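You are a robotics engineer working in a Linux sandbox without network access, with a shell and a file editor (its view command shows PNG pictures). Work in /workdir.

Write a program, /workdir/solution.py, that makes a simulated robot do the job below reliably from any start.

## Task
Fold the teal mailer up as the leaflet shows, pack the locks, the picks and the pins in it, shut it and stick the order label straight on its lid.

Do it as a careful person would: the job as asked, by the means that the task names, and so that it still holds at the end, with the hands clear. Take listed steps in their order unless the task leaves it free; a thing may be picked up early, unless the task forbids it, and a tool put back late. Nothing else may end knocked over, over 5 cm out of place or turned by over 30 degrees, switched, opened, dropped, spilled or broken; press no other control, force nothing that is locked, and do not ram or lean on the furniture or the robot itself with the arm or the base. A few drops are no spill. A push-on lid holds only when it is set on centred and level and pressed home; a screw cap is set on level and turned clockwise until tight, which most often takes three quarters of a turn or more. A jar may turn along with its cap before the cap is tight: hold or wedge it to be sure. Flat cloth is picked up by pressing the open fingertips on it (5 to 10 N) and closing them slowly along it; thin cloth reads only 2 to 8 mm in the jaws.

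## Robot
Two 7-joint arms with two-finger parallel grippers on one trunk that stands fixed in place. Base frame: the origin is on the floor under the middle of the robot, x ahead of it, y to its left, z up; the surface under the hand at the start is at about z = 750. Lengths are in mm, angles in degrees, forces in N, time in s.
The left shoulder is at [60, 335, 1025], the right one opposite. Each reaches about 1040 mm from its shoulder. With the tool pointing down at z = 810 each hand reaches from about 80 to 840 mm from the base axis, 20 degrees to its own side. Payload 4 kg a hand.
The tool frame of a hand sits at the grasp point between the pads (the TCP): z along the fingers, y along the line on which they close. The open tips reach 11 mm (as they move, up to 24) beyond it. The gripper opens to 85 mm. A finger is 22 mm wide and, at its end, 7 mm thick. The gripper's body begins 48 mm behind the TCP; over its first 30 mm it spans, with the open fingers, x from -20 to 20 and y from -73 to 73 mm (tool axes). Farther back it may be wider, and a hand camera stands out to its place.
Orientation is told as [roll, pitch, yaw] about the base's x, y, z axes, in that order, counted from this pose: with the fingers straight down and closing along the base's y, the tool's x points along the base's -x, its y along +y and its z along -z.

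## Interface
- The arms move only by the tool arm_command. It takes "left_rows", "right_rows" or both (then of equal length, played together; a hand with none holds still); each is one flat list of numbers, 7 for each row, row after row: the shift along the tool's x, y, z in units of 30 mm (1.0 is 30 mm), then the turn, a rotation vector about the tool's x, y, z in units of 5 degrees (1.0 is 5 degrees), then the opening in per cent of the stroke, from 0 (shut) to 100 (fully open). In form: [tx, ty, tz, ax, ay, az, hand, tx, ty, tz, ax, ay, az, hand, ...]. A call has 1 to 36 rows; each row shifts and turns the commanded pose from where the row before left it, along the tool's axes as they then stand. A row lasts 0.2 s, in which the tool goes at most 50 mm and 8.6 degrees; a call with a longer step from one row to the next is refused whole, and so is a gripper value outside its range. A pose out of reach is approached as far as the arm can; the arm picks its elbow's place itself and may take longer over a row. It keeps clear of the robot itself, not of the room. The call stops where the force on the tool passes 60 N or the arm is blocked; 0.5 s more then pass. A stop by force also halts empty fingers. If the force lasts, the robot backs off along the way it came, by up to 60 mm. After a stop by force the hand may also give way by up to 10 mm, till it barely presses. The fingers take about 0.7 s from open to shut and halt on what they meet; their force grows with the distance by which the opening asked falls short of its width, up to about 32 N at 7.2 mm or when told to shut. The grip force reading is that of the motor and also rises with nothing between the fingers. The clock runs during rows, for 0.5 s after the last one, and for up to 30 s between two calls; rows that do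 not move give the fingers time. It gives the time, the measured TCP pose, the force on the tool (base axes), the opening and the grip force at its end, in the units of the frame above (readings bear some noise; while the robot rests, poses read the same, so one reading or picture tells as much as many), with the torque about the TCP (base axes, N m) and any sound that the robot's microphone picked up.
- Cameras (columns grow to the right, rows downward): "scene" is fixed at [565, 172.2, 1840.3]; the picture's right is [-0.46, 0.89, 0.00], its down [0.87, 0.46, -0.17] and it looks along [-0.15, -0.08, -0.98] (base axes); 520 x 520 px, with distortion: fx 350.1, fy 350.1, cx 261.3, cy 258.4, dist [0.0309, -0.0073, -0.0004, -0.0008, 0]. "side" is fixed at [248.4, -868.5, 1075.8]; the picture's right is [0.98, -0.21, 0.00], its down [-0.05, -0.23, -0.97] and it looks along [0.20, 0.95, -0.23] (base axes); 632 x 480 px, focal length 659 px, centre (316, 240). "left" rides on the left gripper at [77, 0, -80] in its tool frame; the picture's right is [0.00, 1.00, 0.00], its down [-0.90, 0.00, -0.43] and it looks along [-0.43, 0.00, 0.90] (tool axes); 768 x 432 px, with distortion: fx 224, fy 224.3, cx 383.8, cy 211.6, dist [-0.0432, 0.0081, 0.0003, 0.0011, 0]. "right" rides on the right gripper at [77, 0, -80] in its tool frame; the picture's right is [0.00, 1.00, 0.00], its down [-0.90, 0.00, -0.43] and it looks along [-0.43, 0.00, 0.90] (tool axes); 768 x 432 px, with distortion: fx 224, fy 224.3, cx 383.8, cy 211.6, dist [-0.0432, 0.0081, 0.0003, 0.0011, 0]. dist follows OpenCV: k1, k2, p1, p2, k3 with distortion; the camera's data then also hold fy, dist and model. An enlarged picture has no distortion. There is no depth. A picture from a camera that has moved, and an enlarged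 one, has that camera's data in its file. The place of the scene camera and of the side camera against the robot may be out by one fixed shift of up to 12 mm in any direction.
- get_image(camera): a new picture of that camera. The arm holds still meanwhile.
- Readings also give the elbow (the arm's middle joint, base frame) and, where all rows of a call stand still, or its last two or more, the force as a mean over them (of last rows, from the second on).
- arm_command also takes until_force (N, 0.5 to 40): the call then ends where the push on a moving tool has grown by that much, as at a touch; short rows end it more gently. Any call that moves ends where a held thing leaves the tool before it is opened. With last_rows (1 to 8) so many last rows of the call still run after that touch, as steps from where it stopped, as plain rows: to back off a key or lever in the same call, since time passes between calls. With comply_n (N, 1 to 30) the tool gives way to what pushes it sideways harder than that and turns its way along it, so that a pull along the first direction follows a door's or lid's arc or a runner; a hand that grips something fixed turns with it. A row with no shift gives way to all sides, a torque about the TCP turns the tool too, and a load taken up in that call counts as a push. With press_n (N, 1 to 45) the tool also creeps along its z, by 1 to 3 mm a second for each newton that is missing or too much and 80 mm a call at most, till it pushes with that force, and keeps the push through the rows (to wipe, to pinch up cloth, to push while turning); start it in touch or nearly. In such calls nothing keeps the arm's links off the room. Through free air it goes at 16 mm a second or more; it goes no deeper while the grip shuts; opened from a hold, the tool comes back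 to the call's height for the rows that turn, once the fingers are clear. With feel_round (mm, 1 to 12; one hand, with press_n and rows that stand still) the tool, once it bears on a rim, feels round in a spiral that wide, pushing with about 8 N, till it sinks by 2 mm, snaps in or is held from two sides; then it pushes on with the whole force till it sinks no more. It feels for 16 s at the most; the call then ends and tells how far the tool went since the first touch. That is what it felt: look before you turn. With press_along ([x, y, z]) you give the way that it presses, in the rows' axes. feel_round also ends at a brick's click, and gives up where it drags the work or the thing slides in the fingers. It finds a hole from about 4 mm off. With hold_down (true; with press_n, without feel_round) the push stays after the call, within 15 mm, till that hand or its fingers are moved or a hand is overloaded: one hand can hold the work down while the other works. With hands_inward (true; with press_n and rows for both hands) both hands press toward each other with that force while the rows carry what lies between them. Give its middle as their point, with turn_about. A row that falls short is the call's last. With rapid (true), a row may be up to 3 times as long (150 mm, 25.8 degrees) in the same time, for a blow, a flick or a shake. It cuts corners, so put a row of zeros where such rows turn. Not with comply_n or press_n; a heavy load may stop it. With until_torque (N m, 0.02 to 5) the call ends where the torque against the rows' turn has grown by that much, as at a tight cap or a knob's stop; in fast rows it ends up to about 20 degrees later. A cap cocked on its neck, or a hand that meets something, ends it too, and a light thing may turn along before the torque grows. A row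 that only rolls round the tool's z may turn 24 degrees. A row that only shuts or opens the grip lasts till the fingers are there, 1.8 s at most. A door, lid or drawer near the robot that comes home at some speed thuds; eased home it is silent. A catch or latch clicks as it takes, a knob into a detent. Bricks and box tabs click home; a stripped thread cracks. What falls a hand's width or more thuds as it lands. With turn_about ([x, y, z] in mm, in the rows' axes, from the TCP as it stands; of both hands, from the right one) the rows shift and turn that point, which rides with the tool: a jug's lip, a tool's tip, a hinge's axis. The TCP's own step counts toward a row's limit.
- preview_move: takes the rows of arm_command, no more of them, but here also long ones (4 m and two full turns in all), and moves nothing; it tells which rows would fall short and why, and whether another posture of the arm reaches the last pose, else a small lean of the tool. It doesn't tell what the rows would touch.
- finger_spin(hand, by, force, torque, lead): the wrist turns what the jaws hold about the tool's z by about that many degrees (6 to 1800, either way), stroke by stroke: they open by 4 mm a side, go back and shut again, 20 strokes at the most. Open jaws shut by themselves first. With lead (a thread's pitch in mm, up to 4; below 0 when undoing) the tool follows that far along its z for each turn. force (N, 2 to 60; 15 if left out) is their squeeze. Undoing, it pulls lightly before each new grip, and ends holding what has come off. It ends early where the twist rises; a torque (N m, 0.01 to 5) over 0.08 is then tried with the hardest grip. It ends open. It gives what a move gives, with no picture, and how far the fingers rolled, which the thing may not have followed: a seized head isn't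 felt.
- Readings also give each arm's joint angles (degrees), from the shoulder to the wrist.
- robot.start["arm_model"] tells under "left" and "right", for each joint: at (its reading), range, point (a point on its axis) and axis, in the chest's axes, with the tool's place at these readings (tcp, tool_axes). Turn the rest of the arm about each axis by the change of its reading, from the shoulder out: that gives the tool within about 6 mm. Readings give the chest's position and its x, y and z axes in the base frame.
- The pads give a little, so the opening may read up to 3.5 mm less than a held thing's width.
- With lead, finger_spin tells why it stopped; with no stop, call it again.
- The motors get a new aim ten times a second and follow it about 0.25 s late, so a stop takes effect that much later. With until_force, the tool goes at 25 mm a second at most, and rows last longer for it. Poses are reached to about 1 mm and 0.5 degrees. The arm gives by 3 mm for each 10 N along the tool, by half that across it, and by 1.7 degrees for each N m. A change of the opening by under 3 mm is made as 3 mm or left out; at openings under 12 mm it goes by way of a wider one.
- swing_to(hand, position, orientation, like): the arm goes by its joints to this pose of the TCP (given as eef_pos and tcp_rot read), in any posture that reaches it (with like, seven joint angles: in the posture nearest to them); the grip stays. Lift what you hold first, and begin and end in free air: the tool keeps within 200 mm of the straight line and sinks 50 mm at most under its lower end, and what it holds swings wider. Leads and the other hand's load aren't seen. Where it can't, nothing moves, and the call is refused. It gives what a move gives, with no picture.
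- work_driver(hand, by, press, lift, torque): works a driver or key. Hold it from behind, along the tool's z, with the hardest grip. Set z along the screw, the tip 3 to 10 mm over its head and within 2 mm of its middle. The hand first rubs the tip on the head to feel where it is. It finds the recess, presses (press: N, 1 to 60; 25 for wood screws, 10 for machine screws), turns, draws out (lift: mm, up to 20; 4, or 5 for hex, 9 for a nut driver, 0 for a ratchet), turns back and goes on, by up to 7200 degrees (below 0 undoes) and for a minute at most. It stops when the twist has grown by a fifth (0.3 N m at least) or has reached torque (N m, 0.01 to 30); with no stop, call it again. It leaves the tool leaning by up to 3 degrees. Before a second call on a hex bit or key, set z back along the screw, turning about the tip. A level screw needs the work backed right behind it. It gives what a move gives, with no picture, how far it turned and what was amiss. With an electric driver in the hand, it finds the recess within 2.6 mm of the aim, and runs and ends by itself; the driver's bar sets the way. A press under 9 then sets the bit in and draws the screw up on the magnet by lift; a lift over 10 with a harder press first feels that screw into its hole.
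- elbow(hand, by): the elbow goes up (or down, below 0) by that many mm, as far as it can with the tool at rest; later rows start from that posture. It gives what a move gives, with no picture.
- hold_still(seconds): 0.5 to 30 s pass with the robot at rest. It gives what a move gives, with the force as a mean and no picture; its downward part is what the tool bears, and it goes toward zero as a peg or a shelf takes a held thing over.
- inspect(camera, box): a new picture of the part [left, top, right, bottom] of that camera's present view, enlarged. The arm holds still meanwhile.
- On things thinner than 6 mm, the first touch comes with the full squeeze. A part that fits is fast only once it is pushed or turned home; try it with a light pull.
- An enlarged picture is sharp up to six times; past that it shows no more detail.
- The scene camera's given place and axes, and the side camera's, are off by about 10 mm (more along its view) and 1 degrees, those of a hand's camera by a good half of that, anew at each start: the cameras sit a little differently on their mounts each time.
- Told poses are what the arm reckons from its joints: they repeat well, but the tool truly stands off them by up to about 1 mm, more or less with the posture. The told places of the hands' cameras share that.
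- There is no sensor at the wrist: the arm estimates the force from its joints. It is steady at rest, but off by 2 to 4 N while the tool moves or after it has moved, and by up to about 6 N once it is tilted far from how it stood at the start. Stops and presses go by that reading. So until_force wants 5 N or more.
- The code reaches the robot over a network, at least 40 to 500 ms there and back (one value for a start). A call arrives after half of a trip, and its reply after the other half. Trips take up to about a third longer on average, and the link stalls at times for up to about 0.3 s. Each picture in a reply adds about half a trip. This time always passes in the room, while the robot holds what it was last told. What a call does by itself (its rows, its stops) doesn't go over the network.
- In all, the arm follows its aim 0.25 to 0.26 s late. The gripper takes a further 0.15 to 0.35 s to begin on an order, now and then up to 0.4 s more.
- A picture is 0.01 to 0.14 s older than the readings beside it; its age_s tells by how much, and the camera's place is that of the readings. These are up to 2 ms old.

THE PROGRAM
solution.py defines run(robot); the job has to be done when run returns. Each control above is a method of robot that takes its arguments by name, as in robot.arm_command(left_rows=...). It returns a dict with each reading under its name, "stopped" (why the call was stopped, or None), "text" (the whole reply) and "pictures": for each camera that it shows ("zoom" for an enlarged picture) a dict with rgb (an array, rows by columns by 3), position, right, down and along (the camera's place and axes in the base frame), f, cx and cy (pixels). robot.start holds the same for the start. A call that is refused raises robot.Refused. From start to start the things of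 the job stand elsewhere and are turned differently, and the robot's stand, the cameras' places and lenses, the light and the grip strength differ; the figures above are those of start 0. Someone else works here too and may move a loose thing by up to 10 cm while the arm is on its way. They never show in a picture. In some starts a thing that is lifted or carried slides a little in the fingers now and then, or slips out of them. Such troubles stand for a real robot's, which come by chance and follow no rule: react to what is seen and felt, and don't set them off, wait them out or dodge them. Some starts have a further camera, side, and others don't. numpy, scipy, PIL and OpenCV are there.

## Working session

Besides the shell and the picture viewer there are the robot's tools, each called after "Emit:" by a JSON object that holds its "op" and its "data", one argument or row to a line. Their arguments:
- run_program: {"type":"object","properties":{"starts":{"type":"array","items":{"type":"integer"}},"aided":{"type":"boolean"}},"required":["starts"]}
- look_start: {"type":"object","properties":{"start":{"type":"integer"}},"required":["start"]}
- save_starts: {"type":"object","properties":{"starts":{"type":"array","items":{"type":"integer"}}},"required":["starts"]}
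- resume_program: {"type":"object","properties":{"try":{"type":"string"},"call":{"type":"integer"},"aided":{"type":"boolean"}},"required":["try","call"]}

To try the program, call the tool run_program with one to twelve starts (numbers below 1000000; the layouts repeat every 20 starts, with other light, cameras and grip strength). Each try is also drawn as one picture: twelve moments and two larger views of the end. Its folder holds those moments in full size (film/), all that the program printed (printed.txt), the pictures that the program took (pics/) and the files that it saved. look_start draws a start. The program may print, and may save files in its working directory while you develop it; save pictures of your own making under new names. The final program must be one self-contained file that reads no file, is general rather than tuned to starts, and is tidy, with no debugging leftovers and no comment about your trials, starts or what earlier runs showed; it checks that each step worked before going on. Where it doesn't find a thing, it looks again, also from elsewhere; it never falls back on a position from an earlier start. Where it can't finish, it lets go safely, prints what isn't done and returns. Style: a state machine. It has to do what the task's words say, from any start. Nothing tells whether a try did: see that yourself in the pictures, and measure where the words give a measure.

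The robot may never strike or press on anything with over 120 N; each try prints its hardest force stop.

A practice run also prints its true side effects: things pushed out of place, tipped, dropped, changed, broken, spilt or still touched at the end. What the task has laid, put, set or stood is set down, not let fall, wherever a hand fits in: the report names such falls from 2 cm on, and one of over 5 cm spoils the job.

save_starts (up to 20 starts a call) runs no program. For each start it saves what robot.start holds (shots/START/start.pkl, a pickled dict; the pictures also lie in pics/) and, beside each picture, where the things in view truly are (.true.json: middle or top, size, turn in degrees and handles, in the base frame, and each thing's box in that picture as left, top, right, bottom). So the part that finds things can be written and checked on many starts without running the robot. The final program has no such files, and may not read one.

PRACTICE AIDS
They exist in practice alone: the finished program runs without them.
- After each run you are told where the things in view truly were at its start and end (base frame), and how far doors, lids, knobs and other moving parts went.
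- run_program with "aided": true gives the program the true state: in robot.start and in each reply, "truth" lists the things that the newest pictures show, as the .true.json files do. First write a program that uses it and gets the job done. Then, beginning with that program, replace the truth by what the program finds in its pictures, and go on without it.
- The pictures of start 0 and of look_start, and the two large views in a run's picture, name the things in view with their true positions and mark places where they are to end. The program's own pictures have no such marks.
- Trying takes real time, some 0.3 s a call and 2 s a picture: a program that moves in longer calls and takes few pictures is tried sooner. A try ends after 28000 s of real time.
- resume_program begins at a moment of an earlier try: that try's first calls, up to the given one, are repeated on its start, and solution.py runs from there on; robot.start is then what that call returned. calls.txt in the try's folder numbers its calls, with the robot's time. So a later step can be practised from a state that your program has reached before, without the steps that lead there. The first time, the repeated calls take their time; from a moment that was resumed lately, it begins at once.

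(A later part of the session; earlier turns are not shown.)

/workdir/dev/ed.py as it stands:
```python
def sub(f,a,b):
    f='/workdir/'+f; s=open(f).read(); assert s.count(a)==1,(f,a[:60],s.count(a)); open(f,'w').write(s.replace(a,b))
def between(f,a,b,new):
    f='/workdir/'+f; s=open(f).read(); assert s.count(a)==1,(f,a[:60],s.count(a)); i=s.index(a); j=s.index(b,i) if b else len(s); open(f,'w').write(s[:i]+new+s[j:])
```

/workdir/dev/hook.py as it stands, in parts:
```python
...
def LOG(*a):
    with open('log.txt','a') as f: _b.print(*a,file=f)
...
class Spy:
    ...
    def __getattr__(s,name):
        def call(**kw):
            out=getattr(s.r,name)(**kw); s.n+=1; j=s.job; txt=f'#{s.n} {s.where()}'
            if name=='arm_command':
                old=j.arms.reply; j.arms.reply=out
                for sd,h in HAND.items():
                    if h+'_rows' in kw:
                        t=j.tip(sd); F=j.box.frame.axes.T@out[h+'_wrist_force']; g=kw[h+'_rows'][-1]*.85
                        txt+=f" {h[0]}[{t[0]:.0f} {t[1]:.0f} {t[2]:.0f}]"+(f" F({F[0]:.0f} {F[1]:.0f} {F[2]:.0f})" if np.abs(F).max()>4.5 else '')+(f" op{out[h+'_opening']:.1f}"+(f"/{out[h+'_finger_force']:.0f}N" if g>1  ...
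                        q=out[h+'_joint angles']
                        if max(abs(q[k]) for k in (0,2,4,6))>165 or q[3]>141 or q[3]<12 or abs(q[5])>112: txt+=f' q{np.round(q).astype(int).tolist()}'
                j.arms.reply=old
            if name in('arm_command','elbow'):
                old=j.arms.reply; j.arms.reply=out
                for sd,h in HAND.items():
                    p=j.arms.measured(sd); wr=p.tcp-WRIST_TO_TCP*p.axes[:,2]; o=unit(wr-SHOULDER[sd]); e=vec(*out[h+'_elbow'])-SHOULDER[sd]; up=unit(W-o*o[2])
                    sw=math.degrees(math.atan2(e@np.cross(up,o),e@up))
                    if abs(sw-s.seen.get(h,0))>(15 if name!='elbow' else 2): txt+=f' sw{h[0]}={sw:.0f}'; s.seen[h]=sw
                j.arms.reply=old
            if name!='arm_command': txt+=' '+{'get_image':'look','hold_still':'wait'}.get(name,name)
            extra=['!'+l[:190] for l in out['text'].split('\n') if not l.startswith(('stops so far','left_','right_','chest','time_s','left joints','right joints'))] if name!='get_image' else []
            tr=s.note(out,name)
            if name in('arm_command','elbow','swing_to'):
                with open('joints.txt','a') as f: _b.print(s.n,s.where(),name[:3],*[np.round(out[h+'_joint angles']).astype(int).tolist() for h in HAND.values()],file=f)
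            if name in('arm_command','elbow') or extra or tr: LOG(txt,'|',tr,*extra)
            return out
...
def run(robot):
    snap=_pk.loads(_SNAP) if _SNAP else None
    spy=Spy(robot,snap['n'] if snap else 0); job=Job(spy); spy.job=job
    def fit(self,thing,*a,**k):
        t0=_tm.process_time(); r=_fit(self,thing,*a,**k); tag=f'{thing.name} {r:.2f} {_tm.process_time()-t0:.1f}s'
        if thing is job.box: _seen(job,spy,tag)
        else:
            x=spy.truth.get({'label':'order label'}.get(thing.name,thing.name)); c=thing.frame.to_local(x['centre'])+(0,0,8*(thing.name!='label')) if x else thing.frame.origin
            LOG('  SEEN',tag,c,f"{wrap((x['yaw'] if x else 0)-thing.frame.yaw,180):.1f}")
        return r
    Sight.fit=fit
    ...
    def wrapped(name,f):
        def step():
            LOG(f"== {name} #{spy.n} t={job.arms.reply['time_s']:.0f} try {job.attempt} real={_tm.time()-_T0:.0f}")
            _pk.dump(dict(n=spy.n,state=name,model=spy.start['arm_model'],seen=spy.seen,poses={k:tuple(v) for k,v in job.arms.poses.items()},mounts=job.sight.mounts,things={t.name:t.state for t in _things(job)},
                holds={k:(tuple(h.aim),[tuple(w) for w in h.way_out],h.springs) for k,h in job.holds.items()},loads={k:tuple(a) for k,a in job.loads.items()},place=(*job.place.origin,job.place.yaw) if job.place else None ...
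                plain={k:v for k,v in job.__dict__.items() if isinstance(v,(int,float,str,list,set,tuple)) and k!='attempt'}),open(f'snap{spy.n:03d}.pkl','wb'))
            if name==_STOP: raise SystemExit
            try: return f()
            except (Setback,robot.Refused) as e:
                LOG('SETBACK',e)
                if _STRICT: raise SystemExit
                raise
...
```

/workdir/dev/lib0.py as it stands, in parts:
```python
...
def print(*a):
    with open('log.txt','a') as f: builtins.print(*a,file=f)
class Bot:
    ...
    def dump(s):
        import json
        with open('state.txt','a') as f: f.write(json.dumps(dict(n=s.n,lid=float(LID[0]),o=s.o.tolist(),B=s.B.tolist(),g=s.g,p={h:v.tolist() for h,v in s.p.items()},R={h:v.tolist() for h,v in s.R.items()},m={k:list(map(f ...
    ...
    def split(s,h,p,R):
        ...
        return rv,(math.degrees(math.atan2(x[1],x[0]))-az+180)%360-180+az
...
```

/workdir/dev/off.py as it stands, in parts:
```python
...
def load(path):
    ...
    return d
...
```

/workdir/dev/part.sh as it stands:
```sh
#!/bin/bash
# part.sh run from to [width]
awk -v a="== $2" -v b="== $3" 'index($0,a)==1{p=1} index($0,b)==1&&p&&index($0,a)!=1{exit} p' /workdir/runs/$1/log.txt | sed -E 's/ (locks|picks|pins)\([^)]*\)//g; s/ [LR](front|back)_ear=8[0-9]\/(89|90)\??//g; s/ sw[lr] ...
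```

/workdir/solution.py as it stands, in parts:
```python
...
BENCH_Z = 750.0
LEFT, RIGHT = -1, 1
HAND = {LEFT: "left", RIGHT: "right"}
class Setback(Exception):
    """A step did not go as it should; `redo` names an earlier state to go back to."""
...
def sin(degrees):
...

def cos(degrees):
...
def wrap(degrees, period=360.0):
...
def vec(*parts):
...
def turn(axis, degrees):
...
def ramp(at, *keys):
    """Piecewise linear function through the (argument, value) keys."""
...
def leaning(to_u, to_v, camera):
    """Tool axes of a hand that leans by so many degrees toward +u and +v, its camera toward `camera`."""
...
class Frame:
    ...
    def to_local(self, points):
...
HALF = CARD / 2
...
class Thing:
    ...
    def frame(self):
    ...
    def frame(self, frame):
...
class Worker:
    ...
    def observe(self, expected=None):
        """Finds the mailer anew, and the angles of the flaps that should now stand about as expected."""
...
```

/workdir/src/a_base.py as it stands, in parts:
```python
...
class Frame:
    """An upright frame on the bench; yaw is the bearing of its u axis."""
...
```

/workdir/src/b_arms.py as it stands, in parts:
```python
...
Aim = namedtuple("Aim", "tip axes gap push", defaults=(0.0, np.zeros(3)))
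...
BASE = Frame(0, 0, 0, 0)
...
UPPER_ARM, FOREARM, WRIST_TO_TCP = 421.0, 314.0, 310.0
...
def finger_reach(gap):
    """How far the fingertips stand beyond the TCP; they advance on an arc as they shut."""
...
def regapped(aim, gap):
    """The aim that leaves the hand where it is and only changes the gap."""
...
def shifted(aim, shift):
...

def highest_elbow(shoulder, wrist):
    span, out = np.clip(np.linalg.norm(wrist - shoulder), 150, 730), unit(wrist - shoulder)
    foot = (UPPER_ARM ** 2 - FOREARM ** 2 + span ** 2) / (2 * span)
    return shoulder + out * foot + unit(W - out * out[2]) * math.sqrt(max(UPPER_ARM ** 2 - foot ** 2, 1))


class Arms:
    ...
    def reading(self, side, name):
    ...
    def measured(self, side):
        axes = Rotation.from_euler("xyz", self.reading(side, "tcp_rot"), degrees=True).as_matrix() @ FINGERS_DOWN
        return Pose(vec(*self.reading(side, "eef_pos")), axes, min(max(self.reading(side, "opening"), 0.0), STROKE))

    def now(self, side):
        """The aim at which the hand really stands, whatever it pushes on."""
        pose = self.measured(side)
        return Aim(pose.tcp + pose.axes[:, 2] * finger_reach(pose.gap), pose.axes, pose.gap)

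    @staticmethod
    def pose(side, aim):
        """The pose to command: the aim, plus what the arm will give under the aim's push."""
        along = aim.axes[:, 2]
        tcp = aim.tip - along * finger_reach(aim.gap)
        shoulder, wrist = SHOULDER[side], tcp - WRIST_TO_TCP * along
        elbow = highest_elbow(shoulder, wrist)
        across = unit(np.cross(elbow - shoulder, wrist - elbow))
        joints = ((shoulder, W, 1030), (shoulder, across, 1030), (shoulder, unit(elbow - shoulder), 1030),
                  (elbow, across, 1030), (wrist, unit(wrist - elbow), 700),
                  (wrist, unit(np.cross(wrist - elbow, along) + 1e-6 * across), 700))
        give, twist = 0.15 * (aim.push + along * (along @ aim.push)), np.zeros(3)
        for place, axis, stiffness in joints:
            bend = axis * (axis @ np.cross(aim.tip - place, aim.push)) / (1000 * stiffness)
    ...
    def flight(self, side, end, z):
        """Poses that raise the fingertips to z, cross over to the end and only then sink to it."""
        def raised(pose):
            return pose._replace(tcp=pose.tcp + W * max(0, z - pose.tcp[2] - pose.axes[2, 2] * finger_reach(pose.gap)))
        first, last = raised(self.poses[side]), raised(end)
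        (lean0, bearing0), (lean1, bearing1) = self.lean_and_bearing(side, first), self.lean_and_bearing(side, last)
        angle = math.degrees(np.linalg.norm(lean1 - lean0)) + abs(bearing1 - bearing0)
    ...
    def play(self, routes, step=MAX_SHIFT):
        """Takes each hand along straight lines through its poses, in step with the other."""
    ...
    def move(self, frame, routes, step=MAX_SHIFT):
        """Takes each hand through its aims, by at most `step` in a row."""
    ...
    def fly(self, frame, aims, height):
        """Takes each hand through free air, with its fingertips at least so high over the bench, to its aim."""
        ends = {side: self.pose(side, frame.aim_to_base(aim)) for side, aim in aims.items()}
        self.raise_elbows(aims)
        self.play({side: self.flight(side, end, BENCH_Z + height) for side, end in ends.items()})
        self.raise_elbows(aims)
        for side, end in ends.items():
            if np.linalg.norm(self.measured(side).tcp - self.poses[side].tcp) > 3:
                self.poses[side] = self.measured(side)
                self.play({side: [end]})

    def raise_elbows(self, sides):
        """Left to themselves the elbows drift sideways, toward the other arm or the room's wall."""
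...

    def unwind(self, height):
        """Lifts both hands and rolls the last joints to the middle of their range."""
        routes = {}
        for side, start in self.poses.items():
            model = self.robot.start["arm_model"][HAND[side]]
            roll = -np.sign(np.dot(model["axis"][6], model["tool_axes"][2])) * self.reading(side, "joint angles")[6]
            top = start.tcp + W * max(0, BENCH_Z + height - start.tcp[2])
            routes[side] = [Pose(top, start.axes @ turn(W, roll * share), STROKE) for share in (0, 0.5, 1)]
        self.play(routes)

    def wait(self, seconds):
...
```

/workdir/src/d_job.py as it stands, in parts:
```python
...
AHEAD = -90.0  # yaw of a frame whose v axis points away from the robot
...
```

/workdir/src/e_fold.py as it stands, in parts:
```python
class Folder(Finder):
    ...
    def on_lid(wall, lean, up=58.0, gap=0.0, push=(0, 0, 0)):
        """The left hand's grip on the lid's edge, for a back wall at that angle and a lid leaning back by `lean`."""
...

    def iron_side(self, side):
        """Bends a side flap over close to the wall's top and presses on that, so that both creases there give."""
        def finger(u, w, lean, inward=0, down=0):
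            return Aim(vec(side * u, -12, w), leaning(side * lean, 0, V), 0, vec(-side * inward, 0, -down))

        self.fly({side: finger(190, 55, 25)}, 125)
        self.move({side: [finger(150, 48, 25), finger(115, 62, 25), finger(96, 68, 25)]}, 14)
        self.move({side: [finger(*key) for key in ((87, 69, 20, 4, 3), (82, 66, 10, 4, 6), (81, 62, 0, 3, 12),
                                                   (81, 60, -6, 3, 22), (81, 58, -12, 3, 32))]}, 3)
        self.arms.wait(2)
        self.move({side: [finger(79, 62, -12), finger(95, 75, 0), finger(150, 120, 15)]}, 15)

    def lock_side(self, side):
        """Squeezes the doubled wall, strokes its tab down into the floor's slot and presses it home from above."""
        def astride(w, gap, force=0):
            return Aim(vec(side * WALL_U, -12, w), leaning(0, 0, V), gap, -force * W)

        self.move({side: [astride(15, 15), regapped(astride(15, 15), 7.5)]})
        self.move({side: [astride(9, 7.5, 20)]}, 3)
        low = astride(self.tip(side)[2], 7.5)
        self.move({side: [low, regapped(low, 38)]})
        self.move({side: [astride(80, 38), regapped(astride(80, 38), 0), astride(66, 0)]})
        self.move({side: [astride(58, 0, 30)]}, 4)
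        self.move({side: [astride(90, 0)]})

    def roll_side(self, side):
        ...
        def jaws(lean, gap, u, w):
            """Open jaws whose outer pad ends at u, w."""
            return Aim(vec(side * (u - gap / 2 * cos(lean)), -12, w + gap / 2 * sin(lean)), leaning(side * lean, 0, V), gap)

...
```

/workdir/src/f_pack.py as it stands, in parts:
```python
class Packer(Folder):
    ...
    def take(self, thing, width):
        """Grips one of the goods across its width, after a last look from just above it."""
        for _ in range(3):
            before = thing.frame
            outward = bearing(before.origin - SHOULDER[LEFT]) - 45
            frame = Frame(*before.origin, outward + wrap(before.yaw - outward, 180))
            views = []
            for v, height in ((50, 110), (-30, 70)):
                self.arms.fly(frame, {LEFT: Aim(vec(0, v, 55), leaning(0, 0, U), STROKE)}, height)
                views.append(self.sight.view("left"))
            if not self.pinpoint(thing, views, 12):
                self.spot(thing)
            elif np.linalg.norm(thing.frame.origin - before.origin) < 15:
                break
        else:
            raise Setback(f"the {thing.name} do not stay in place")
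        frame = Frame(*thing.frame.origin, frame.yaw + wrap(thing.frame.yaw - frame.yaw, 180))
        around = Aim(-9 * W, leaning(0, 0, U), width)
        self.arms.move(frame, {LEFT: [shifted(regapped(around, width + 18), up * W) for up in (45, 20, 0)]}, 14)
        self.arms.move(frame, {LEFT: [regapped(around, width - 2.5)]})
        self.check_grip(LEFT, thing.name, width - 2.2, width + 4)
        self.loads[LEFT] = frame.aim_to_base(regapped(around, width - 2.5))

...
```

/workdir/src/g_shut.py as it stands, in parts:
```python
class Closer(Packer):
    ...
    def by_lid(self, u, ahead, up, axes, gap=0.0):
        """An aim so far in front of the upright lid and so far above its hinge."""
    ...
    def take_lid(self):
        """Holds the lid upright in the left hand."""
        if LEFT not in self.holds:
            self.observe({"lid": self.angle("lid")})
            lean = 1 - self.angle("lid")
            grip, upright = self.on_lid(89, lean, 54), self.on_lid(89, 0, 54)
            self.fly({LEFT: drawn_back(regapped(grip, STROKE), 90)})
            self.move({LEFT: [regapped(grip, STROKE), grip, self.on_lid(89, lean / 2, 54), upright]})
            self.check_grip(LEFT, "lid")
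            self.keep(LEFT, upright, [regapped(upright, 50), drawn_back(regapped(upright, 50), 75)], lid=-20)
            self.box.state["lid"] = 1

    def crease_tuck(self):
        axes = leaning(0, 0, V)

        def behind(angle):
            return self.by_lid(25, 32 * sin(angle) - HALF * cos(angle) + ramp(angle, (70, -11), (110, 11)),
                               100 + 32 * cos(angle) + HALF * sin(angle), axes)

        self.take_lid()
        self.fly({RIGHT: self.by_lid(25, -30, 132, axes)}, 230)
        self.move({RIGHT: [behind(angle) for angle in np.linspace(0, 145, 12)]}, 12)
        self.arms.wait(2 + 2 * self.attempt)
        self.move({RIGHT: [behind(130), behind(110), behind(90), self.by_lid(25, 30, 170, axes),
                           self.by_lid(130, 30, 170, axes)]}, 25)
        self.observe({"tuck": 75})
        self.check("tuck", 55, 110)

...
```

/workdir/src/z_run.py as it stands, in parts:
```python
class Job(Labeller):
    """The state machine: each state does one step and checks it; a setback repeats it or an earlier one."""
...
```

```bash
cd /workdir && for r in 069_start16 070_start4; do echo "--- $r"; dev/part.sh $r "crease the tuck" "fetch the label" | grep -E "crease_tuck|shut_lid|SEEN|let_go|hold_wall"; done; for r in runs/0[3-5]*; do ls $r | head -0; grep -lE "tuck_flap" $r/*.txt 2>/dev/null; done | head -40; python3 - <<'E'
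import json,glob
f=sorted(glob.glob('/workdir/shots/*/pics/*scene*.true.json'))[0]
d=json.load(open(f)); 
for x in (d if isinstance(d,list) else d.get('things',d)):
    if 'tuck' in x['name'] or x['name'].endswith('lid') or 'inner' in x['name']: print(x)
E
```

```text
--- 069_start16
  SEEN mailer 0.67 1.1s err(-0.3,-1.8;1.2) Linner=93/85 Rinner=92/87
#265 crease_tuck r[23 83 189] |
#266 crease_tuck r[23 21 134] | tuck_flap=140
#268 crease_tuck r[129 23 227] | tuck_flap=80
  SEEN mailer 0.83 0.5s err(-0.6,-1.3;0.9) Linner=93/85 Rinner=92/87?
#277 let_go l[-125 50 167] | box(-1,3,2;-1)
#283 let_go l[-214 72 142] | Lwing=91
  SEEN mailer 0.68 0.6s err(1.7,-3.9;0.1) Lwing=101/91 Linner=92/85? Rinner=92/87
#287 hold_wall l[-92 -10 67] | 
#288 hold_wall l[-92 -13 55] F(-1 -2 28) | 
#289 let_go r[213 71 143] F(-3 5 -2) | lid=-16
#290 shut_lid r[8 50 122] | Rwing=104
#291 shut_lid r[9 -42 96] | lid=48
#292 shut_lid r[9 -25 74] | lid=68 tuck_flap=116
#293 shut_lid r[9 -51 58] | lid=84 tuck_flap=95
#294 shut_lid r[9 -53 51] F(-1 1 5) | lid=91 tuck_flap=88
#295 shut_lid r[10 -52 135] | 
#296 let_go l[-162 -10 137] | 
  SEEN mailer 0.67 1.2s err(-0.1,-1.6;0.9) Linner=92/85 Rwing=90/103 Rinner=92/87
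--- 070_start4
  SEEN mailer 0.70 0.9s err(1.4,-0.6;-0.3) Linner=93/84 Rtop=95/84
#253 crease_tuck r[26 83 188] | 
#254 crease_tuck r[25 22 134] | tuck_flap=139
#256 crease_tuck r[131 24 227] | tuck_flap=78
  SEEN mailer 0.79 0.5s err(0.9,-2.1;-0.4) Linner=93/84 Rtop=95/84?
#265 let_go l[-121 49 162] | 
#271 let_go l[-211 73 138] op40.7/0N | Lwing=91
  SEEN mailer 0.66 0.6s err(1.2,-0.8;-0.9) Lwing=101/91 Linner=93/84? Router=85/90 Rtop=96/84
#274 hold_wall l[-90 -9 62] |
#275 hold_wall l[-88 -10 55] F(-2 -4 39) | 
#276 let_go r[214 72 142] op40.7/0N | lid=-15
#277 shut_lid r[10 51 122] | Rwing=104
#278 shut_lid r[10 -42 96] | lid=50
#279 shut_lid r[10 -25 73] | lid=67 tuck_flap=116
#280 shut_lid r[10 -51 58] | lid=85 tuck_flap=94
#281 shut_lid r[11 -52 51] F(-1 -0 5) | lid=92 tuck_flap=88
#282 shut_lid r[10 -51 135] | 
#283 let_go l[-159 -10 133] | 
  SEEN mailer 0.64 1.1s err(0.8,-0.9;-0.2) lid=82/91? Linner=93/85 Rwing=90/103 Rtop=95/84
  SEEN mailer 0.65 1.1s err(0.7,-0.9;-0.2) lid=82/91? Linner=92/85 Rwing=90/103 Rtop=95/84
#293 hold_wall l[-88 -9 62] | 
#294 hold_wall l[-87 -11 56] F(-2 -4 37) | 
#295 shut_lid r[11 50 123] | 
#296 shut_lid r[11 -43 95] | 
#297 shut_lid r[11 -25 73] | 
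#298 shut_lid r[12 -52 58] | 
#299 shut_lid r[13 -53 51] | 
#300 shut_lid r[11 -52 135] | 
#301 let_go l[-158 -9 133] | 
  SEEN mailer 0.72 1.1s err(0.9,-1.1;-0.1) front=94/89? Linner=91/85 Rwing=90/103 Rtop=95/84 Rinner=91/96
runs/039_start0/log.txt
runs/040_start0/log.txt
runs/041_start0/log.txt
runs/042_start0/log.txt
runs/043_start0/log.txt
runs/044_start0/log.txt
runs/045_start0/log.txt
runs/046_start0/log.txt
runs/047_start0/log.txt
runs/048_start0/log.txt
runs/049_start0/log.txt
runs/050_start0/log.txt
runs/051_start0/log.txt
runs/052_start0/log.txt
runs/053_start0/log.txt
runs/054_start0/log.txt
runs/055_start0/log.txt
{'name': 'teal mailer right inner wall', 'centre': [387.0, -83.0, 751.0], 'handles': [[387.0, -102.0, 751.0]], 'moves': 'turns', 'axis': [-1.0, 0.0, 0.0], 'pivot': [387.0, -56.0, 751.0], 'now': -0.0, 'shut_open': [90.0, 0.0], 'box': [203, 213, 231, 246]}
```

```bash
cd /workdir && for r in runs/04[5-9]* runs/05* runs/060*; do if grep -qE " lid=(8[5-9]|9[0-9])" $r/log.txt 2>/dev/null; then echo "--- $r"; grep -nE -B1 -A4 " lid=(8[5-9]|9[0-9])" $r/log.txt | grep -v SEEN | cut -c1-150 | tail -8; fi; done | tail -60
```

```text
--- runs/052_start0
11-#142    Lfront_ear=89
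12-#143  r[10 -35 60] | 
13:#144  r[11 -36 53] d5 F(-0 0 7) | box(-1,3,1) -2deg lid=92
14-#145  r[11 -36 53] d17 F(-1 1 25) | 
15-#146 wait 5  
16:#148  r[11 -35 131] | box(-1,3,2) -2deg lid=91
17-#149 wait 5  
18-#151  l[-162 -10 136] F(3 -0 1) | box(-1,3,1) -2deg
--- runs/053_start0
1:#152    Louter=90 Lwall_top=92 Rfront_ear=89 Rinner=91 Rlid_wing=103 Router=90 Rwall_top=88 back=91 box(-347,-12,1) -2deg front=89 lid=91 tuck_flap=
2-#154  r[-1 -30 132] | Lback_ear=89 Linner=87 Llid_wing=89
3-#156  r[-1 -29 132] | 
4-#158  r[-1 -59 122] | 
--- runs/054_start0
1:#159  l[-329 -21 329] | Lwall_top=92 Rinner=91 Rlid_wing=103 Router=90 Rwall_top=88 back=91 box(-347,-12,1) -2deg front=89 lid=91 tuck_flap=88
2-#160  r[69 -24 77] F(-3 -1 2) | 
3-#161  r[26 -25 77] F(-3 -2 1) | 
4-#163  r[26 -25 77] F(-3 -2 2) | 
5-#164  r[26 -25 87] F(-3 -2 1) | 
--- runs/055_start0
5-#177  r[41 -23 96] F(-1 -3 2) | 
--
11-   label [21.   1.7 64. ] -91.0 9 [805.0, 824.0] [90.0, 66.0, 0.0]
12:#184  l[-15 -6 57] F(1 -1 7) | lid=92 tuck_flap=88
13-   label [21.   1.7 65. ] -91.0 10 [804.0, 825.0] [90.0, 66.0, 0.0]
14-#186  r[59 -23 75] | 
15-   label [22.   1.8 63. ] -91.0 8 [805.0, 821.0] [90.0, 66.0, 0.0]
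16-#188  r[79 -24 75] | 
--- runs/058_start0
13-#50 fold_back l[-150 139 110] | 
14:#51 fold_back l[-67 106 60] op3.2 | back=4 lid=86
15:#52 seat_lid_grip l[-67 106 56] F(4 1 20) op3.2 | back=-0 lid=90
16-#53 fold_back l[-68 75 106] F(3 6 19) op3.2 | back=89 lid=-24
17-#54 slide l[-70 93 104] op3.2 r[-13 10 4] F(1 -11 16) | Lwing=-1 back=74 box(-1,5,1;1) lid=-8
18-#55 fold_back l[-70 76 104] F(-0 6 15) op3.2 | 
19-#56 let_go r[47 -11 135] | back=54 box(-1,-37,2;0) tilt1 lid=10
--- runs/059_start0
13-== fold the back wall #50 t=134 try 0
14-#51 fold_back l[-150 139 110] | 
15:#52 fold_back l[-68 106 60] op3.2 | back=3 lid=86
16:#53 seat_lid_grip l[-68 106 57] F(2 3 23) op3.2 | back=-0 lid=90
17-#54 fold_back l[-68 73 107] F(1 6 14) op2.9 | back=92 lid=-27
18-#55 let_go r[47 -11 134] | 
19-#56 fold_back l[-68 38 90] F(2 1 10) op3.2 | back=134 lid=-73
20-#58 fold_back l[-70 95 90] F(-0 0 12) op3.2 | back=89 box(-2,-3,2;-1) lid=-52
```

```bash
cd /workdir && python3 - <<'E'
import glob,re,ast,collections
for f in sorted(glob.glob('runs/*/joints.txt')):
    low=collections.OrderedDict()
    for l in open(f):
        m=re.match(r'(\d+) (\S*) (\w+) (\[.*?\]) (\[.*?\])',l)
        if not m: continue
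        for h,q in zip('LR',(m[4],m[5])):
            q=ast.literal_eval(q)
            if q[5]<18:
                k=h+':'+m[2]
                if k not in low or q[5]<low[k][0]: low[k]=(q[5],q[4],int(m[1]))
    print(f.split('/')[1],dict(list(low.items())[:9]))
E
python3 - <<'E'
import pickle
d=pickle.load(open('/workdir/dev/layouts.pkl','rb'))
print(type(d)); 
k=list(d)[0] if isinstance(d,dict) else 0
print(str(d[k])[:600])
E
```

```text
071_start13 {}
071_start17 {'L:find_blank': (16, 25, 8), 'R:square_up': (16, -3, 35), 'R:sound': (9, -48, 112), 'R:fold_front': (12, -2, 43), 'R:lift_edge': (8, -48, 113), 'R:fold_ear': (8, -48, 106), 'R:pinch': (8, -48, 92), 'R:let_go': (9, -48, 94), 'R:observe': (8, -48, 125)}
071_start18 {'L:find_blank': (16, 11, 8), 'R:sound': (12, 9, 35), 'R:lift_edge': (14, 10, 40), 'R:fold_front': (13, 10, 43), 'L:fold_ear': (5, -71, 104), 'L:roll_side': (12, -49, 179)}
071_start2 {'L:find_blank': (17, 9, 8), 'R:drag_to': (16, -12, 21), 'R:square_up': (17, -5, 41), 'R:sound': (6, -28, 120), 'R:fold_front': (13, -3, 50), 'R:lift_edge': (6, -29, 121), 'R:fold_ear': (-2, -59, 94), 'R:pinch': (6, -28, 100), 'R:let_go': (6, -28, 102)}
<class 'dict'>
{'teal mailer': {'name': 'teal mailer', 'centre': [387.0, 94.0, 751.0], 'size': [176.0, 103.0, 3.0], 'yaw': -90.0, 'tilt': 0, 'foot_top_z': [750.0, 753.0], 'box': [233, 228, 297, 282]}, 'locks': {'name': 'locks', 'centre': [470.0, 456.0, 767.0], 'size': [58.0, 36.0, 16.0], 'yaw': -99.0, 'tilt': 0, 'foot_top_z': [759.0, 775.0], 'box': [347, 323, 371, 344]}, 'teal mailer inside': {'name': 'teal mailer inside', 'top': [391.0, 94.0, 753.0], 'size': [132.0, 76.0], 'yaw': -90.0}, 'picks': {'name': 'picks', 'centre': [333.0, 484.0, 767.0], 'size': [56.0, 38.0, 16.0], 'yaw': -97.0, 'tilt': 0, 'foot_to
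```

```bash
cd /workdir && cat > dev/mk2.py <<'E'
"""mk2.py final | mk2.py [strict] [stop=state] [from=run_dir:call[:stop[:at]] ...] [extra=file]"""
import sys,glob
src=''.join(open(f).read() for f in sorted(glob.glob('/workdir/src/[a-z]_*.py')))
if 'final' not in sys.argv:
    o=dict(a.split('=',1) for a in sys.argv[1:] if '=' in a); snaps=[]
    for a in sys.argv[1:]:
        if a.startswith('from='):
            r,n,*rest=a[5:].split(':'); rest+=[None,None]
            snaps.append((open(f'/workdir/runs/{r}/snap{int(n):03d}.pkl','rb').read(),rest[0] or o.get('stop'),rest[1] or o.get('at')))
    src+=f"\n_STOP={o.get('stop')!r}\n_STRICT={'strict' in sys.argv}\n_SNAPS={snaps!r}\n"+open('/workdir/dev/hook.py').read()
    if 'extra' in o: src+='\n'+open(o['extra']).read()
open('/workdir/solution.py','w').write(src)
compile(src,'solution.py','exec')
E
python3 - <<'E'
exec(open('/workdir/dev/ed.py').read())
sub('dev/hook.py',"""    snap=_pk.loads(_SNAP) if _SNAP else None
""","""    global _STOP
    snap=None
    if _SNAPS and robot.start['time_s']>1:
        snap,_STOP,_AT=min(((_pk.loads(a),b,c) for a,b,c in _SNAPS),key=lambda s:abs(s[0].get('time',robot.start['time_s'])-robot.start['time_s'])+sum(np.linalg.norm(s[0]['poses'][k][0]-robot.start[h+'_eef_pos']) for k,h in HAND.items()))
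""")
sub('dev/hook.py',"_pk.dump(dict(n=spy.n,state=name,","_pk.dump(dict(n=spy.n,time=job.arms.reply['time_s'],state=name,")
sub('dev/hook.py',"or abs(q[5])>112:","or not 4<q[5]<112:")
# unflip
sub('src/b_arms.py','''        def raised(pose):
            return pose._replace(tcp=pose.tcp + W * max(0, z - pose.tcp[2] - pose.axes[2, 2] * finger_reach(pose.gap)))
        first, last = raised(self.poses[side]), raised(end)
''','''        first, last = raised(self.poses[side], z), raised(end, z)
''')
sub('src/b_arms.py','''def highest_elbow(''','''def raised(pose, z):
    """The pose, lifted if need be until the fingertips are at z."""
    return pose._replace(tcp=pose.tcp + W * max(0, z - pose.tcp[2] - pose.axes[2, 2] * finger_reach(pose.gap)))


def highest_elbow(''')
sub('src/b_arms.py','''        self.raise_elbows(aims)
        self.play({side: self.flight(''','''        for side in aims:
            self.unflip(side)
        self.raise_elbows(aims)
        self.play({side: self.flight(''')
sub('src/b_arms.py','''    def unwind(self, height):''','''    def unflip(self, side):
        """A wrist that has bent backward through its straight pose would meet its limits: swings it round again."""
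        if self.reading(side, "joint angles")[5] < 0:
            self.play({side: [raised(self.poses[side], BENCH_Z + 190)]})
        for _ in range(4):
            *arm, twist, bend, roll = self.reading(side, "joint angles")
            pose = self.measured(side)._replace(gap=self.poses[side].gap)
            if bend > 0 or abs(twist) < 80:
                return
            if bend > -20:
                self.reply = self.robot.swing_to(
                    hand=HAND[side], position=pose.tcp.tolist(), like=[*arm, wrap(twist + 180), -bend, wrap(roll + 180)],
                    orientation=list(self.reading(side, "tcp_rot")))
                self.poses[side] = self.measured(side)._replace(gap=pose.gap)
            else:
                along = pose.axes[:, 2]
                forearm = pose.tcp - WRIST_TO_TCP * along - self.reading(side, "elbow")
                self.play({side: [pose._replace(axes=turn(np.cross(along, forearm), -0.4 * bend) @ pose.axes)]})

    def unwind(self, height):''')
# iron
between('src/e_fold.py','''        def finger(u, w, lean, inward=0, down=0):''','''    def lock_side''','''        def finger(u, w, lean, inward=0, down=0):
            return Aim(vec(side * u, -12, w), self.slanting(side, lean), 0, vec(-side * inward, 0, -down))

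        self.fly({side: finger(190, 55, 25)}, 125)
        self.move({side: [finger(160, 35, 30), finger(120, 40, 35), finger(97, 43, 35), finger(95, 56, 38, 2)]}, 14)
        self.move({side: [finger(*key) for key in ((91, 62, 38, 4, 2), (88, 63, 25, 5, 10), (86, 61, 10, 4, 20),
                                                   (85, 59, -4, 3, 30), (84, 58, -10, 3, 32))]}, 3)
        self.arms.wait(2)
        self.move({side: [finger(82, 62, -10), finger(95, 75, 0), finger(150, 120, 15)]}, 15)

''')
sub('src/e_fold.py','''    def iron_side(self, side):''','''    @staticmethod
    def slanting(side, lean):
        """Axes that lean out to the side, and a little away from the robot so that the wrist stays bent."""
        return leaning(side * lean, max(lean, 0) / 3, V)

    def iron_side(self, side):''')
sub('src/e_fold.py',"w + gap / 2 * sin(lean)), leaning(side * lean, 0, V), gap)","w + gap / 2 * sin(lean)), self.slanting(side, lean), gap)")
# tuck
sub('src/g_shut.py','''            grip, upright = self.on_lid(89, lean, 54), self.on_lid(89, 0, 54)
''','''            grip, halfway, upright = (shifted(self.on_lid(89, lean * share, 48), 9 * U) for share in (1, 0.5, 0))
''')
sub('src/g_shut.py',"grip, self.on_lid(89, lean / 2, 54), upright]","grip, halfway, upright]")
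between('src/g_shut.py','''        axes = leaning(0, 0, V)

        def behind''','''        self.observe({"tuck": 75})''','''        """Bends the tuck far forward, close by the hand that holds the lid so as not to twist it."""
        axes = leaning(25, 0, V)

        def behind(angle):
            return self.by_lid(-15, 32 * sin(angle) - HALF * cos(angle) + ramp(angle, (70, -11), (110, 11)),
                               100 + 32 * cos(angle) + HALF * sin(angle) + ramp(angle, (0, 0), (70, 3)), axes)

        self.take_lid()
        self.fly({RIGHT: self.by_lid(-15, -30, 132, axes)}, 230)
        self.move({RIGHT: [behind(angle) for angle in np.linspace(0, 145, 12)]}, 12)
        self.arms.wait(2 + 2 * self.attempt)
        self.move({RIGHT: [behind(130), behind(110), behind(90), self.by_lid(10, 30, 170, axes),
                           self.by_lid(130, 30, 170, axes)]}, 25)
''')
sub('src/f_pack.py','''        self.arms.move(frame, {LEFT: [regapped(around, width - 2.5)]})
''','''        if frame.to_local(self.arms.now(LEFT).tip)[2] > -4:
            raise Setback(f"the fingers came down on top of the {thing.name}")
        self.arms.move(frame, {LEFT: [regapped(around, width - 2.5)]})
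''')
E
grep -h " take " runs/071_start*/log.txt | grep -v elbow | cut -c1-90 | head -30; grep -h "SEEN locks\|SEEN pi" runs/071_start2/log.txt | head -12
```

```text
#202 take l[-302 139 81] | 
#204 take l[-303 58 81] | 
#206 take l[-301 88 20] | 
#207 take l[-301 88 18] op35.9/6N | 
#217 take l[-311 -2 79] | 
#219 take l[-308 -82 79] | 
#221 take l[-311 -51 17] | 
#222 take l[-311 -52 14] op38.0/4N | 
#231 take l[-300 67 79] | 
#233 take l[-310 -12 79] | 
#235 take l[-306 18 19] | 
#236 take l[-306 18 16] op31.5/6N | 
#248 take l[-135 15 80] | 
#251 take l[-212 -6 81] | 
#253 take l[-182 1 12] | 
#254 take l[-182 1 9] op31.5/5N | 
#210 take l[-445 -47 80] | 
#212 take l[-365 -53 80] | 
#214 take l[-393 -51 24] F(3 -2 12) op55.7/4N | locks(-374,-75,17;82,t0)
#215 take l[-390 -51 24] F(10 -3 22) op35.1/7N | 
#227 take l[-429 -69 79] | 
#229 take l[-349 -79 79] | 
#231 take l[-378 -74 19] | 
#232 take l[-378 -74 18] F(3 2 5) op35.7/12N | locks(-378,-75,17;82,t0) pins(-330,-59,24;7
#242 take l[-308 -71 78] | 
#244 take l[-227 -73 78] | 
#246 take l[-256 -72 17] | 
#247 take l[-256 -71 15] op38.0/17N | 
#257 take l[-374 -51 78] swl=-7 | 
#259 take l[-295 -68 77] | 
  SEEN locks 0.87 0.1s [ 0.9 -2.2 -0.1] 0.5
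  SEEN locks 0.92 0.1s [ 1.1 -1.6 -0.4] 0.1
  SEEN locks 0.84 0.1s [ 1.5 -2.1 -0. ] -0.3
  SEEN locks 0.84 0.1s [ 0.8 -1.6 -0.5] 0.0
  SEEN locks 0.84 0.1s [-0.  -0.6  0.3] 0.2
  SEEN picks 0.66 0.1s [ 0.8 -2.5  0.2] -1.8
  SEEN picks 0.88 0.1s [-0.  -1.   0.1] -0.7
  SEEN picks 0.80 0.1s [ 1.  -0.2  0.2] -0.1
  SEEN pins 0.87 0.1s [ 1.5 -1.3  0. ] -0.8
  SEEN pins 0.72 0.1s [ 1.2 -1.4 -0.5] -0.7
  SEEN pins 0.89 0.1s [ 0.6 -0.4 -0.2] -0.4
```

```bash
cd /workdir && python3 - <<'E'
exec(open('/workdir/dev/ed.py').read())
sub('src/b_arms.py','''    @staticmethod
    def pose(side, aim):''','''    def lag(self, side):
        """How far the hand stands from its commanded pose."""
        return np.linalg.norm(self.measured(side).tcp - self.poses[side].tcp)

    @staticmethod
    def pose(side, aim):''')
sub('src/b_arms.py',"if np.linalg.norm(self.measured(side).tcp - self.poses[side].tcp) > 3:","if self.lag(side) > 3:")
sub('src/f_pack.py',"if frame.to_local(self.arms.now(LEFT).tip)[2] > -4:","if self.arms.lag(LEFT) > 3.5:")
E
cat > dev/x_flip.py <<'E'
def _flip(self):
    A=self.arms; R=self.robot
    def q(tag,side): LOG(tag,np.round(A.reading(side,'joint angles')).astype(int).tolist(),A.now(side).tip,A.reply['time_s'])
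    for side,near,work in ((LEFT,vec(300,250,960),vec(340,130,900)),(RIGHT,vec(290,-260,960),vec(400,-120,900)),(LEFT,vec(300,250,960),vec(420,180,900))):
        cam=V
        F=Frame(0,0,0,AHEAD)
        A.fly(BASE,{side:Aim(near,F.axes@leaning(0,-12,cam))},200); q('near',side)
        *arm,t,b,r=A.reading(side,'joint angles')
        try:
            A.reply=R.swing_to(hand=HAND[side],position=list(A.reading(side,'eef_pos')),orientation=list(A.reading(side,'tcp_rot')),like=[*arm,wrap(t+180),-b,wrap(r+180)])
        except R.Refused as e: LOG('refused',e)
        A.poses[side]=A.measured(side); q('flipped',side)
        try:
            A.move(BASE,{side:[Aim(work,F.axes@leaning(0,0,cam))]}); q('work',side)
        except Setback as e: LOG('setback',e); q('work',side)
        try:
            A.fly(BASE,{side:Aim(near+(60,0,0),F.axes@leaning(0,0,cam))},200); q('cured',side)
        except (Setback,R.Refused) as e: LOG('trouble',e); q('after',side)
    raise SystemExit
def _first(self):
    self.arms.unwind(320); _flip(self)
Job.find_blank=_first
E
python3 dev/mk2.py extra=dev/x_flip.py
```

```text
(no output)
```

Emit:
{"op": "run_program", "data": {
  "starts": [17],
  "aided": true
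}}

```text
start 17: the program ran to its end; ended at 114 s after 26 calls; force stops 0; side effects: none; picture: runs/072_start17/film.png
truly, at the start (base frame, mm): teal mailer middle [344.0, -61.0, 751.0], turned -79.0 degrees; locks middle [348.0, 236.0, 767.0], turned 176.0 degrees; teal mailer inside top [347.0, -61.0, 753.0], turned -79.0 degrees; picks middle [365.0, 375.0, 767.0], turned 178.0 degrees; pins middle [357.0, 305.0, 767.0], turned 169.0 degrees; order label middle [341.0, -410.0, 825.0], turned -89.0 degrees; label cassette middle [570.0, 270.0, 774.0], turned -90.0 degrees; goods board middle [357.0, 305.0, 754.0], turned 173.0 degrees; parcel middle [542.0, 470.0, 785.0], turned -90.0 degrees; pencil middle [590.0, 197.0, 753.0], turned -90.0 degrees; postal scale tare key middle [645.0, 402.0, 776.0], slid to -0.0 (shut 0.0, open 3.0); pencil middle [590.0, 173.0, 753.0], turned -90.0 degrees; teal mailer back wall middle [421.0, -46.0, 751.0], turned to -0.0 degrees (shut 90.0, open 0.0); teal mailer right back ear middle [440.0, -152.0, 751.0], turned to 0.0 degrees (shut 90.0, open 0.0); teal mailer lid middle [497.0, -32.0, 751.0], turned to -0.0 degrees (shut 90.0, open 0.0); teal mailer right lid wing middle [516.0, -127.0, 751.0], turned to 0.0 degrees (shut 90.0, open 0.0)
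truly, at the end (base frame, mm): teal mailer middle [344.0, -61.0, 751.0], turned -79.0 degrees; locks middle [348.0, 236.0, 767.0], turned 176.0 degrees; teal mailer inside top [347.0, -61.0, 753.0], turned -79.0 degrees; picks middle [365.0, 375.0, 767.0], turned 178.0 degrees; pins middle [357.0, 305.0, 767.0], turned 169.0 degrees; order label middle [341.0, -410.0, 825.0], turned -89.0 degrees; teal mailer right inner wall middle [377.0, -235.0, 751.0], turned to -0.0 degrees (shut 90.0, open 0.0); goods board middle [357.0, 305.0, 754.0], turned 173.0 degrees; teal mailer right wall top middle [371.0, -206.0, 751.0], turned to -0.0 degrees (shut 90.0, open 0.0); teal mailer right outer wall middle [365.0, -175.0, 751.0], turned to -0.0 degrees (shut 90.0, open 0.0); label feeder middle [391.0, -409.0, 787.0], turned -89.0 degrees; teal mailer right front ear middle [287.0, -181.0, 751.0], turned to -0.0 degrees (shut 90.0, open 0.0); teal mailer right back ear middle [440.0, -152.0, 751.0], turned to 0.0 degrees (shut 90.0, open 0.0); teal mailer left inner wall middle [310.0, 112.0, 751.0], turned to -0.0 degrees (shut 90.0, open 0.0); teal mailer left wall top middle [316.0, 83.0, 751.0], turned to -0.0 degrees (shut 90.0, open 0.0); label cassette middle [570.0, 270.0, 774.0], turned -90.0 degrees
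truly, parts that move: postal scale tare key slides from 0 (shut) to 3 (open) mm: -0 at the start, -0 to -0 on the way, -0 at the end; teal mailer back wall turns from 90 (shut) to 0 (open) degrees: -0 at the start, -0 to -0 on the way, -0 at the end; teal mailer right back ear turns from 90 (shut) to 0 (open) degrees: 0 at the start, 0 to 0 on the way, 0 at the end; teal mailer lid turns from 90 (shut) to 0 (open) degrees: -0 at the start, -0 to -0 on the way, -0 at the end; teal mailer right lid wing turns from 90 (shut) to 0 (open) degrees: 0 at the start, 0 to 0 on the way, 0 at the end; teal mailer right outer wall turns from 90 (shut) to 0 (open) degrees: -0 at the start, -0 to -0 on the way, -0 at the end; teal mailer left inner wall turns from 90 (shut) to 0 (open) degrees: -0 at the start, -0 to -0 on the way, -0 at the end; teal mailer left wall top turns from 90 (shut) to 0 (open) degrees: -0 at the start, -0 to -0 on the way, -0 at the end
```

```bash
cd /workdir && cut -c1-230 runs/072_start17/log.txt
```

```text
== find the blank #0 t=0 try 0 real=0
#1 _first l[450 303 309] r[452 -85 335] | box(344,-61,1;-79)
#2 _flip l[300 250 210] | 
near [3, -12, -17, 130, 1, 50, -21] [299.8 250.2 959.8] 7.8
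flipped [17, -12, -6, 131, -175, -50, 153] [300.4 250.4 959.8] 19.1
#4 _flip l[340 130 151] q[24, 15, -14, 115, -176, -51, 140] | 
work [24, 15, -14, 115, -176, -51, 140] [339.7 130.5 900.6] 21.6
#5 _flip l[339 130 189] q[18, 12, -21, 111, -175, -58, 139] | 
#6 _flip l[345 123 191] q[-69, 7, -104, 131, -174, -28, 142] | 
#7 _flip l[347 120 194] q[-84, 12, -118, 141, -159, -12, 129] | 
#9 _flip l[360 249 209] swl=22 | 
cured [-48, 18, -77, 113, 19, 64, -37] [360.5 249.4 959.4] 39.7
#10 _flip r[289 -260 210] | 
near [31, -14, 6, 132, 8, 52, -30] [ 289.4 -260.2  959.5] 42.4
flipped [35, -15, 8, 132, -170, -52, 148] [ 289.5 -260.7  959.5] 55.2
#12 _flip r[400 -120 150] q[15, 22, -22, 105, -170, -54, 138] | 
work [15, 22, -22, 105, -170, -54, 138] [ 400.3 -119.7  899.6] 58.0
#13 _flip r[400 -120 190] q[11, 20, -28, 101, -170, -62, 138] | 
#14 _flip r[408 -113 192] q[-24, 10, -56, 124, -175, -27, 146] | 
#15 _flip r[412 -109 194] q[-42, 9, -72, 134, -176, -9, 149] | 
#17 _flip r[350 -260 211] | 
cured [-48, 12, -71, 114, 13, 63, -29] [ 350.3 -260.   961. ] 74.5
#18 _flip l[300 249 209] | 
near [-89, 19, -128, 130, 28, 56, -53] [300.3 249.4 959. ] 76.9
flipped [-81, 23, -125, 130, -148, -58, 120] [300.2 249.7 958.9] 89.1
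#20 _flip l[420 180 149] q[-20, 35, -65, 106, -144, -63, 121] | 
work [-20, 35, -65, 106, -144, -63, 121] [420.  179.7 899.1] 91.5
#21 _flip l[420 179 190] q[-23, 32, -69, 102, -148, -69, 124] | 
#22 _flip l[425 169 193] q[-56, 31, -88, 123, -149, -34, 134] swl=38 | 
#23 _flip l[429 166 196] q[-66, 34, -89, 134, -143, -14, 134] | 
#25 _flip swl=8 swr=-14 elbow | 
#26 _flip l[360 250 210] | 
cured [-14, 6, -32, 113, 4, 61, -19] [360.4 250.1 960.2] 113.6
time 113.6 real=133
```

```bash
cd /workdir && python3 - <<'E'
exec(open('/workdir/dev/ed.py').read())
between('src/b_arms.py','''        if self.reading(side, "joint angles")[5] < 0:
            self.play(''','''    def unwind(''','''        if self.reading(side, "joint angles")[5] < 0:
            self.play({side: [raised(self.poses[side], BENCH_Z + 230)]})
        *arm, twist, bend, roll = self.reading(side, "joint angles")
        if bend < 0 and abs(twist) > 80:
            self.reply = self.robot.swing_to(hand=HAND[side], position=list(self.reading(side, "eef_pos")),
                                             orientation=list(self.reading(side, "tcp_rot")),
                                             like=[*arm, wrap(twist + 180), -bend, wrap(roll + 180)])
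            self.poses[side] = self.measured(side)._replace(gap=self.poses[side].gap)

''')
E
python3 dev/mk2.py extra=dev/x_flip.py
```

```text
(no output)
```

Emit:
{"op": "run_program", "data": {
  "starts": [17],
  "aided": false
}}

```text
start 17: the program ran to its end; ended at 106 s after 19 calls; force stops 0; side effects: none; picture: runs/073_start17/film.png
truly, at the start (base frame, mm): teal mailer middle [344.0, -61.0, 751.0], turned -79.0 degrees; locks middle [348.0, 236.0, 767.0], turned 176.0 degrees; teal mailer inside top [347.0, -61.0, 753.0], turned -79.0 degrees; picks middle [365.0, 375.0, 767.0], turned 178.0 degrees; pins middle [357.0, 305.0, 767.0], turned 169.0 degrees; order label middle [341.0, -410.0, 825.0], turned -89.0 degrees; label cassette middle [570.0, 270.0, 774.0], turned -90.0 degrees; goods board middle [357.0, 305.0, 754.0], turned 173.0 degrees; parcel middle [542.0, 470.0, 785.0], turned -90.0 degrees; pencil middle [590.0, 197.0, 753.0], turned -90.0 degrees; postal scale tare key middle [645.0, 402.0, 776.0], slid to -0.0 (shut 0.0, open 3.0); pencil middle [590.0, 173.0, 753.0], turned -90.0 degrees; teal mailer back wall middle [421.0, -46.0, 751.0], turned to -0.0 degrees (shut 90.0, open 0.0); teal mailer right back ear middle [440.0, -152.0, 751.0], turned to 0.0 degrees (shut 90.0, open 0.0); teal mailer lid middle [497.0, -32.0, 751.0], turned to -0.0 degrees (shut 90.0, open 0.0); teal mailer right lid wing middle [516.0, -127.0, 751.0], turned to 0.0 degrees (shut 90.0, open 0.0)
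truly, at the end (base frame, mm): teal mailer middle [344.0, -61.0, 751.0], turned -79.0 degrees; locks middle [348.0, 236.0, 767.0], turned 176.0 degrees; teal mailer inside top [347.0, -61.0, 753.0], turned -79.0 degrees; picks middle [365.0, 375.0, 767.0], turned 178.0 degrees; pins middle [357.0, 305.0, 767.0], turned 169.0 degrees; order label middle [341.0, -410.0, 825.0], turned -89.0 degrees; teal mailer right inner wall middle [377.0, -235.0, 751.0], turned to -0.0 degrees (shut 90.0, open 0.0); goods board middle [357.0, 305.0, 754.0], turned 173.0 degrees; teal mailer right wall top middle [371.0, -206.0, 751.0], turned to -0.0 degrees (shut 90.0, open 0.0); teal mailer right outer wall middle [365.0, -175.0, 751.0], turned to -0.0 degrees (shut 90.0, open 0.0); label feeder middle [391.0, -409.0, 787.0], turned -89.0 degrees; teal mailer right front ear middle [287.0, -181.0, 751.0], turned to -0.0 degrees (shut 90.0, open 0.0); teal mailer right back ear middle [440.0, -152.0, 751.0], turned to 0.0 degrees (shut 90.0, open 0.0); teal mailer left inner wall middle [310.0, 112.0, 751.0], turned to -0.0 degrees (shut 90.0, open 0.0); teal mailer left wall top middle [316.0, 83.0, 751.0], turned to -0.0 degrees (shut 90.0, open 0.0); label cassette middle [570.0, 270.0, 774.0], turned -90.0 degrees
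truly, parts that move: postal scale tare key slides from 0 (shut) to 3 (open) mm: -0 at the start, -0 to -0 on the way, -0 at the end; teal mailer back wall turns from 90 (shut) to 0 (open) degrees: -0 at the start, -0 to -0 on the way, -0 at the end; teal mailer right back ear turns from 90 (shut) to 0 (open) degrees: 0 at the start, 0 to 0 on the way, 0 at the end; teal mailer lid turns from 90 (shut) to 0 (open) degrees: -0 at the start, -0 to -0 on the way, -0 at the end; teal mailer right lid wing turns from 90 (shut) to 0 (open) degrees: 0 at the start, 0 to 0 on the way, 0 at the end; teal mailer right outer wall turns from 90 (shut) to 0 (open) degrees: -0 at the start, -0 to -0 on the way, -0 at the end; teal mailer left inner wall turns from 90 (shut) to 0 (open) degrees: -0 at the start, -0 to -0 on the way, -0 at the end; teal mailer left wall top turns from 90 (shut) to 0 (open) degrees: -0 at the start, -0 to -0 on the way, -0 at the end
```

```bash
cd /workdir && cut -c1-230 runs/073_start17/log.txt
```

```text
== find the blank #0 t=0 try 0 real=0
#1 _first l[451 304 309] r[452 -84 335] | 
#2 _flip l[299 250 209] | 
near [3, -12, -17, 130, 1, 50, -21] [299.3 249.9 959.4] 7.8
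flipped [18, -12, -6, 131, -175, -50, 153] [299.1 250.  959.4] 19.1
#4 _flip l[340 129 150] q[20, 15, -18, 115, -174, -51, 138] | 
work [20, 15, -18, 115, -174, -51, 138] [339.8 129.3 900. ] 21.3
#5 _flip l[340 130 229] q[12, 10, -27, 106, -175, -66, 139] | 
#7 _flip l[361 251 211] | 
cured [-2, 6, -18, 113, 2, 62, -17] [360.8 250.6 960.9] 38.5
#8 _flip r[289 -260 210] | 
near [31, -15, 6, 132, 8, 52, -30] [ 288.8 -259.7  960.3] 41.2
flipped [31, -15, 6, 132, -172, -52, 150] [ 289.  -259.6  960.4] 52.9
#10 _flip r[399 -120 149] q[16, 22, -21, 105, -170, -54, 139] | 
work [16, 22, -21, 105, -170, -54, 139] [ 399.4 -120.1  899.5] 55.7
#11 _flip r[400 -120 230] q[11, 17, -27, 97, -172, -68, 140] | 
#13 _flip r[349 -260 210] | 
cured [-6, 4, -20, 115, 1, 61, -15] [ 349.1 -259.9  960.4] 73.3
#14 _flip l[301 250 211] | 
near [-3, -13, -22, 130, -1, 50, -18] [300.8 250.2 960.5] 75.2
flipped [-17, -14, -32, 130, 174, -51, 168] [300.8 250.6 960.4] 86.3
#16 _flip l[420 179 150] q[-136, -22, -147, 107, 166, -55, 175] swl=-16 | 
work [-136, -22, -147, 107, 166, -55, 175] [420.  178.8 899.9] 90.0
#17 _flip l[419 179 231] q[-133, -16, -145, 98, 171, -69, 171] | 
#19 _flip l[359 249 210] | 
cured [-126, -7, -133, 113, -6, 62, -3] [359.  249.4 959.8] 106.1
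time 106.1 real=120
```

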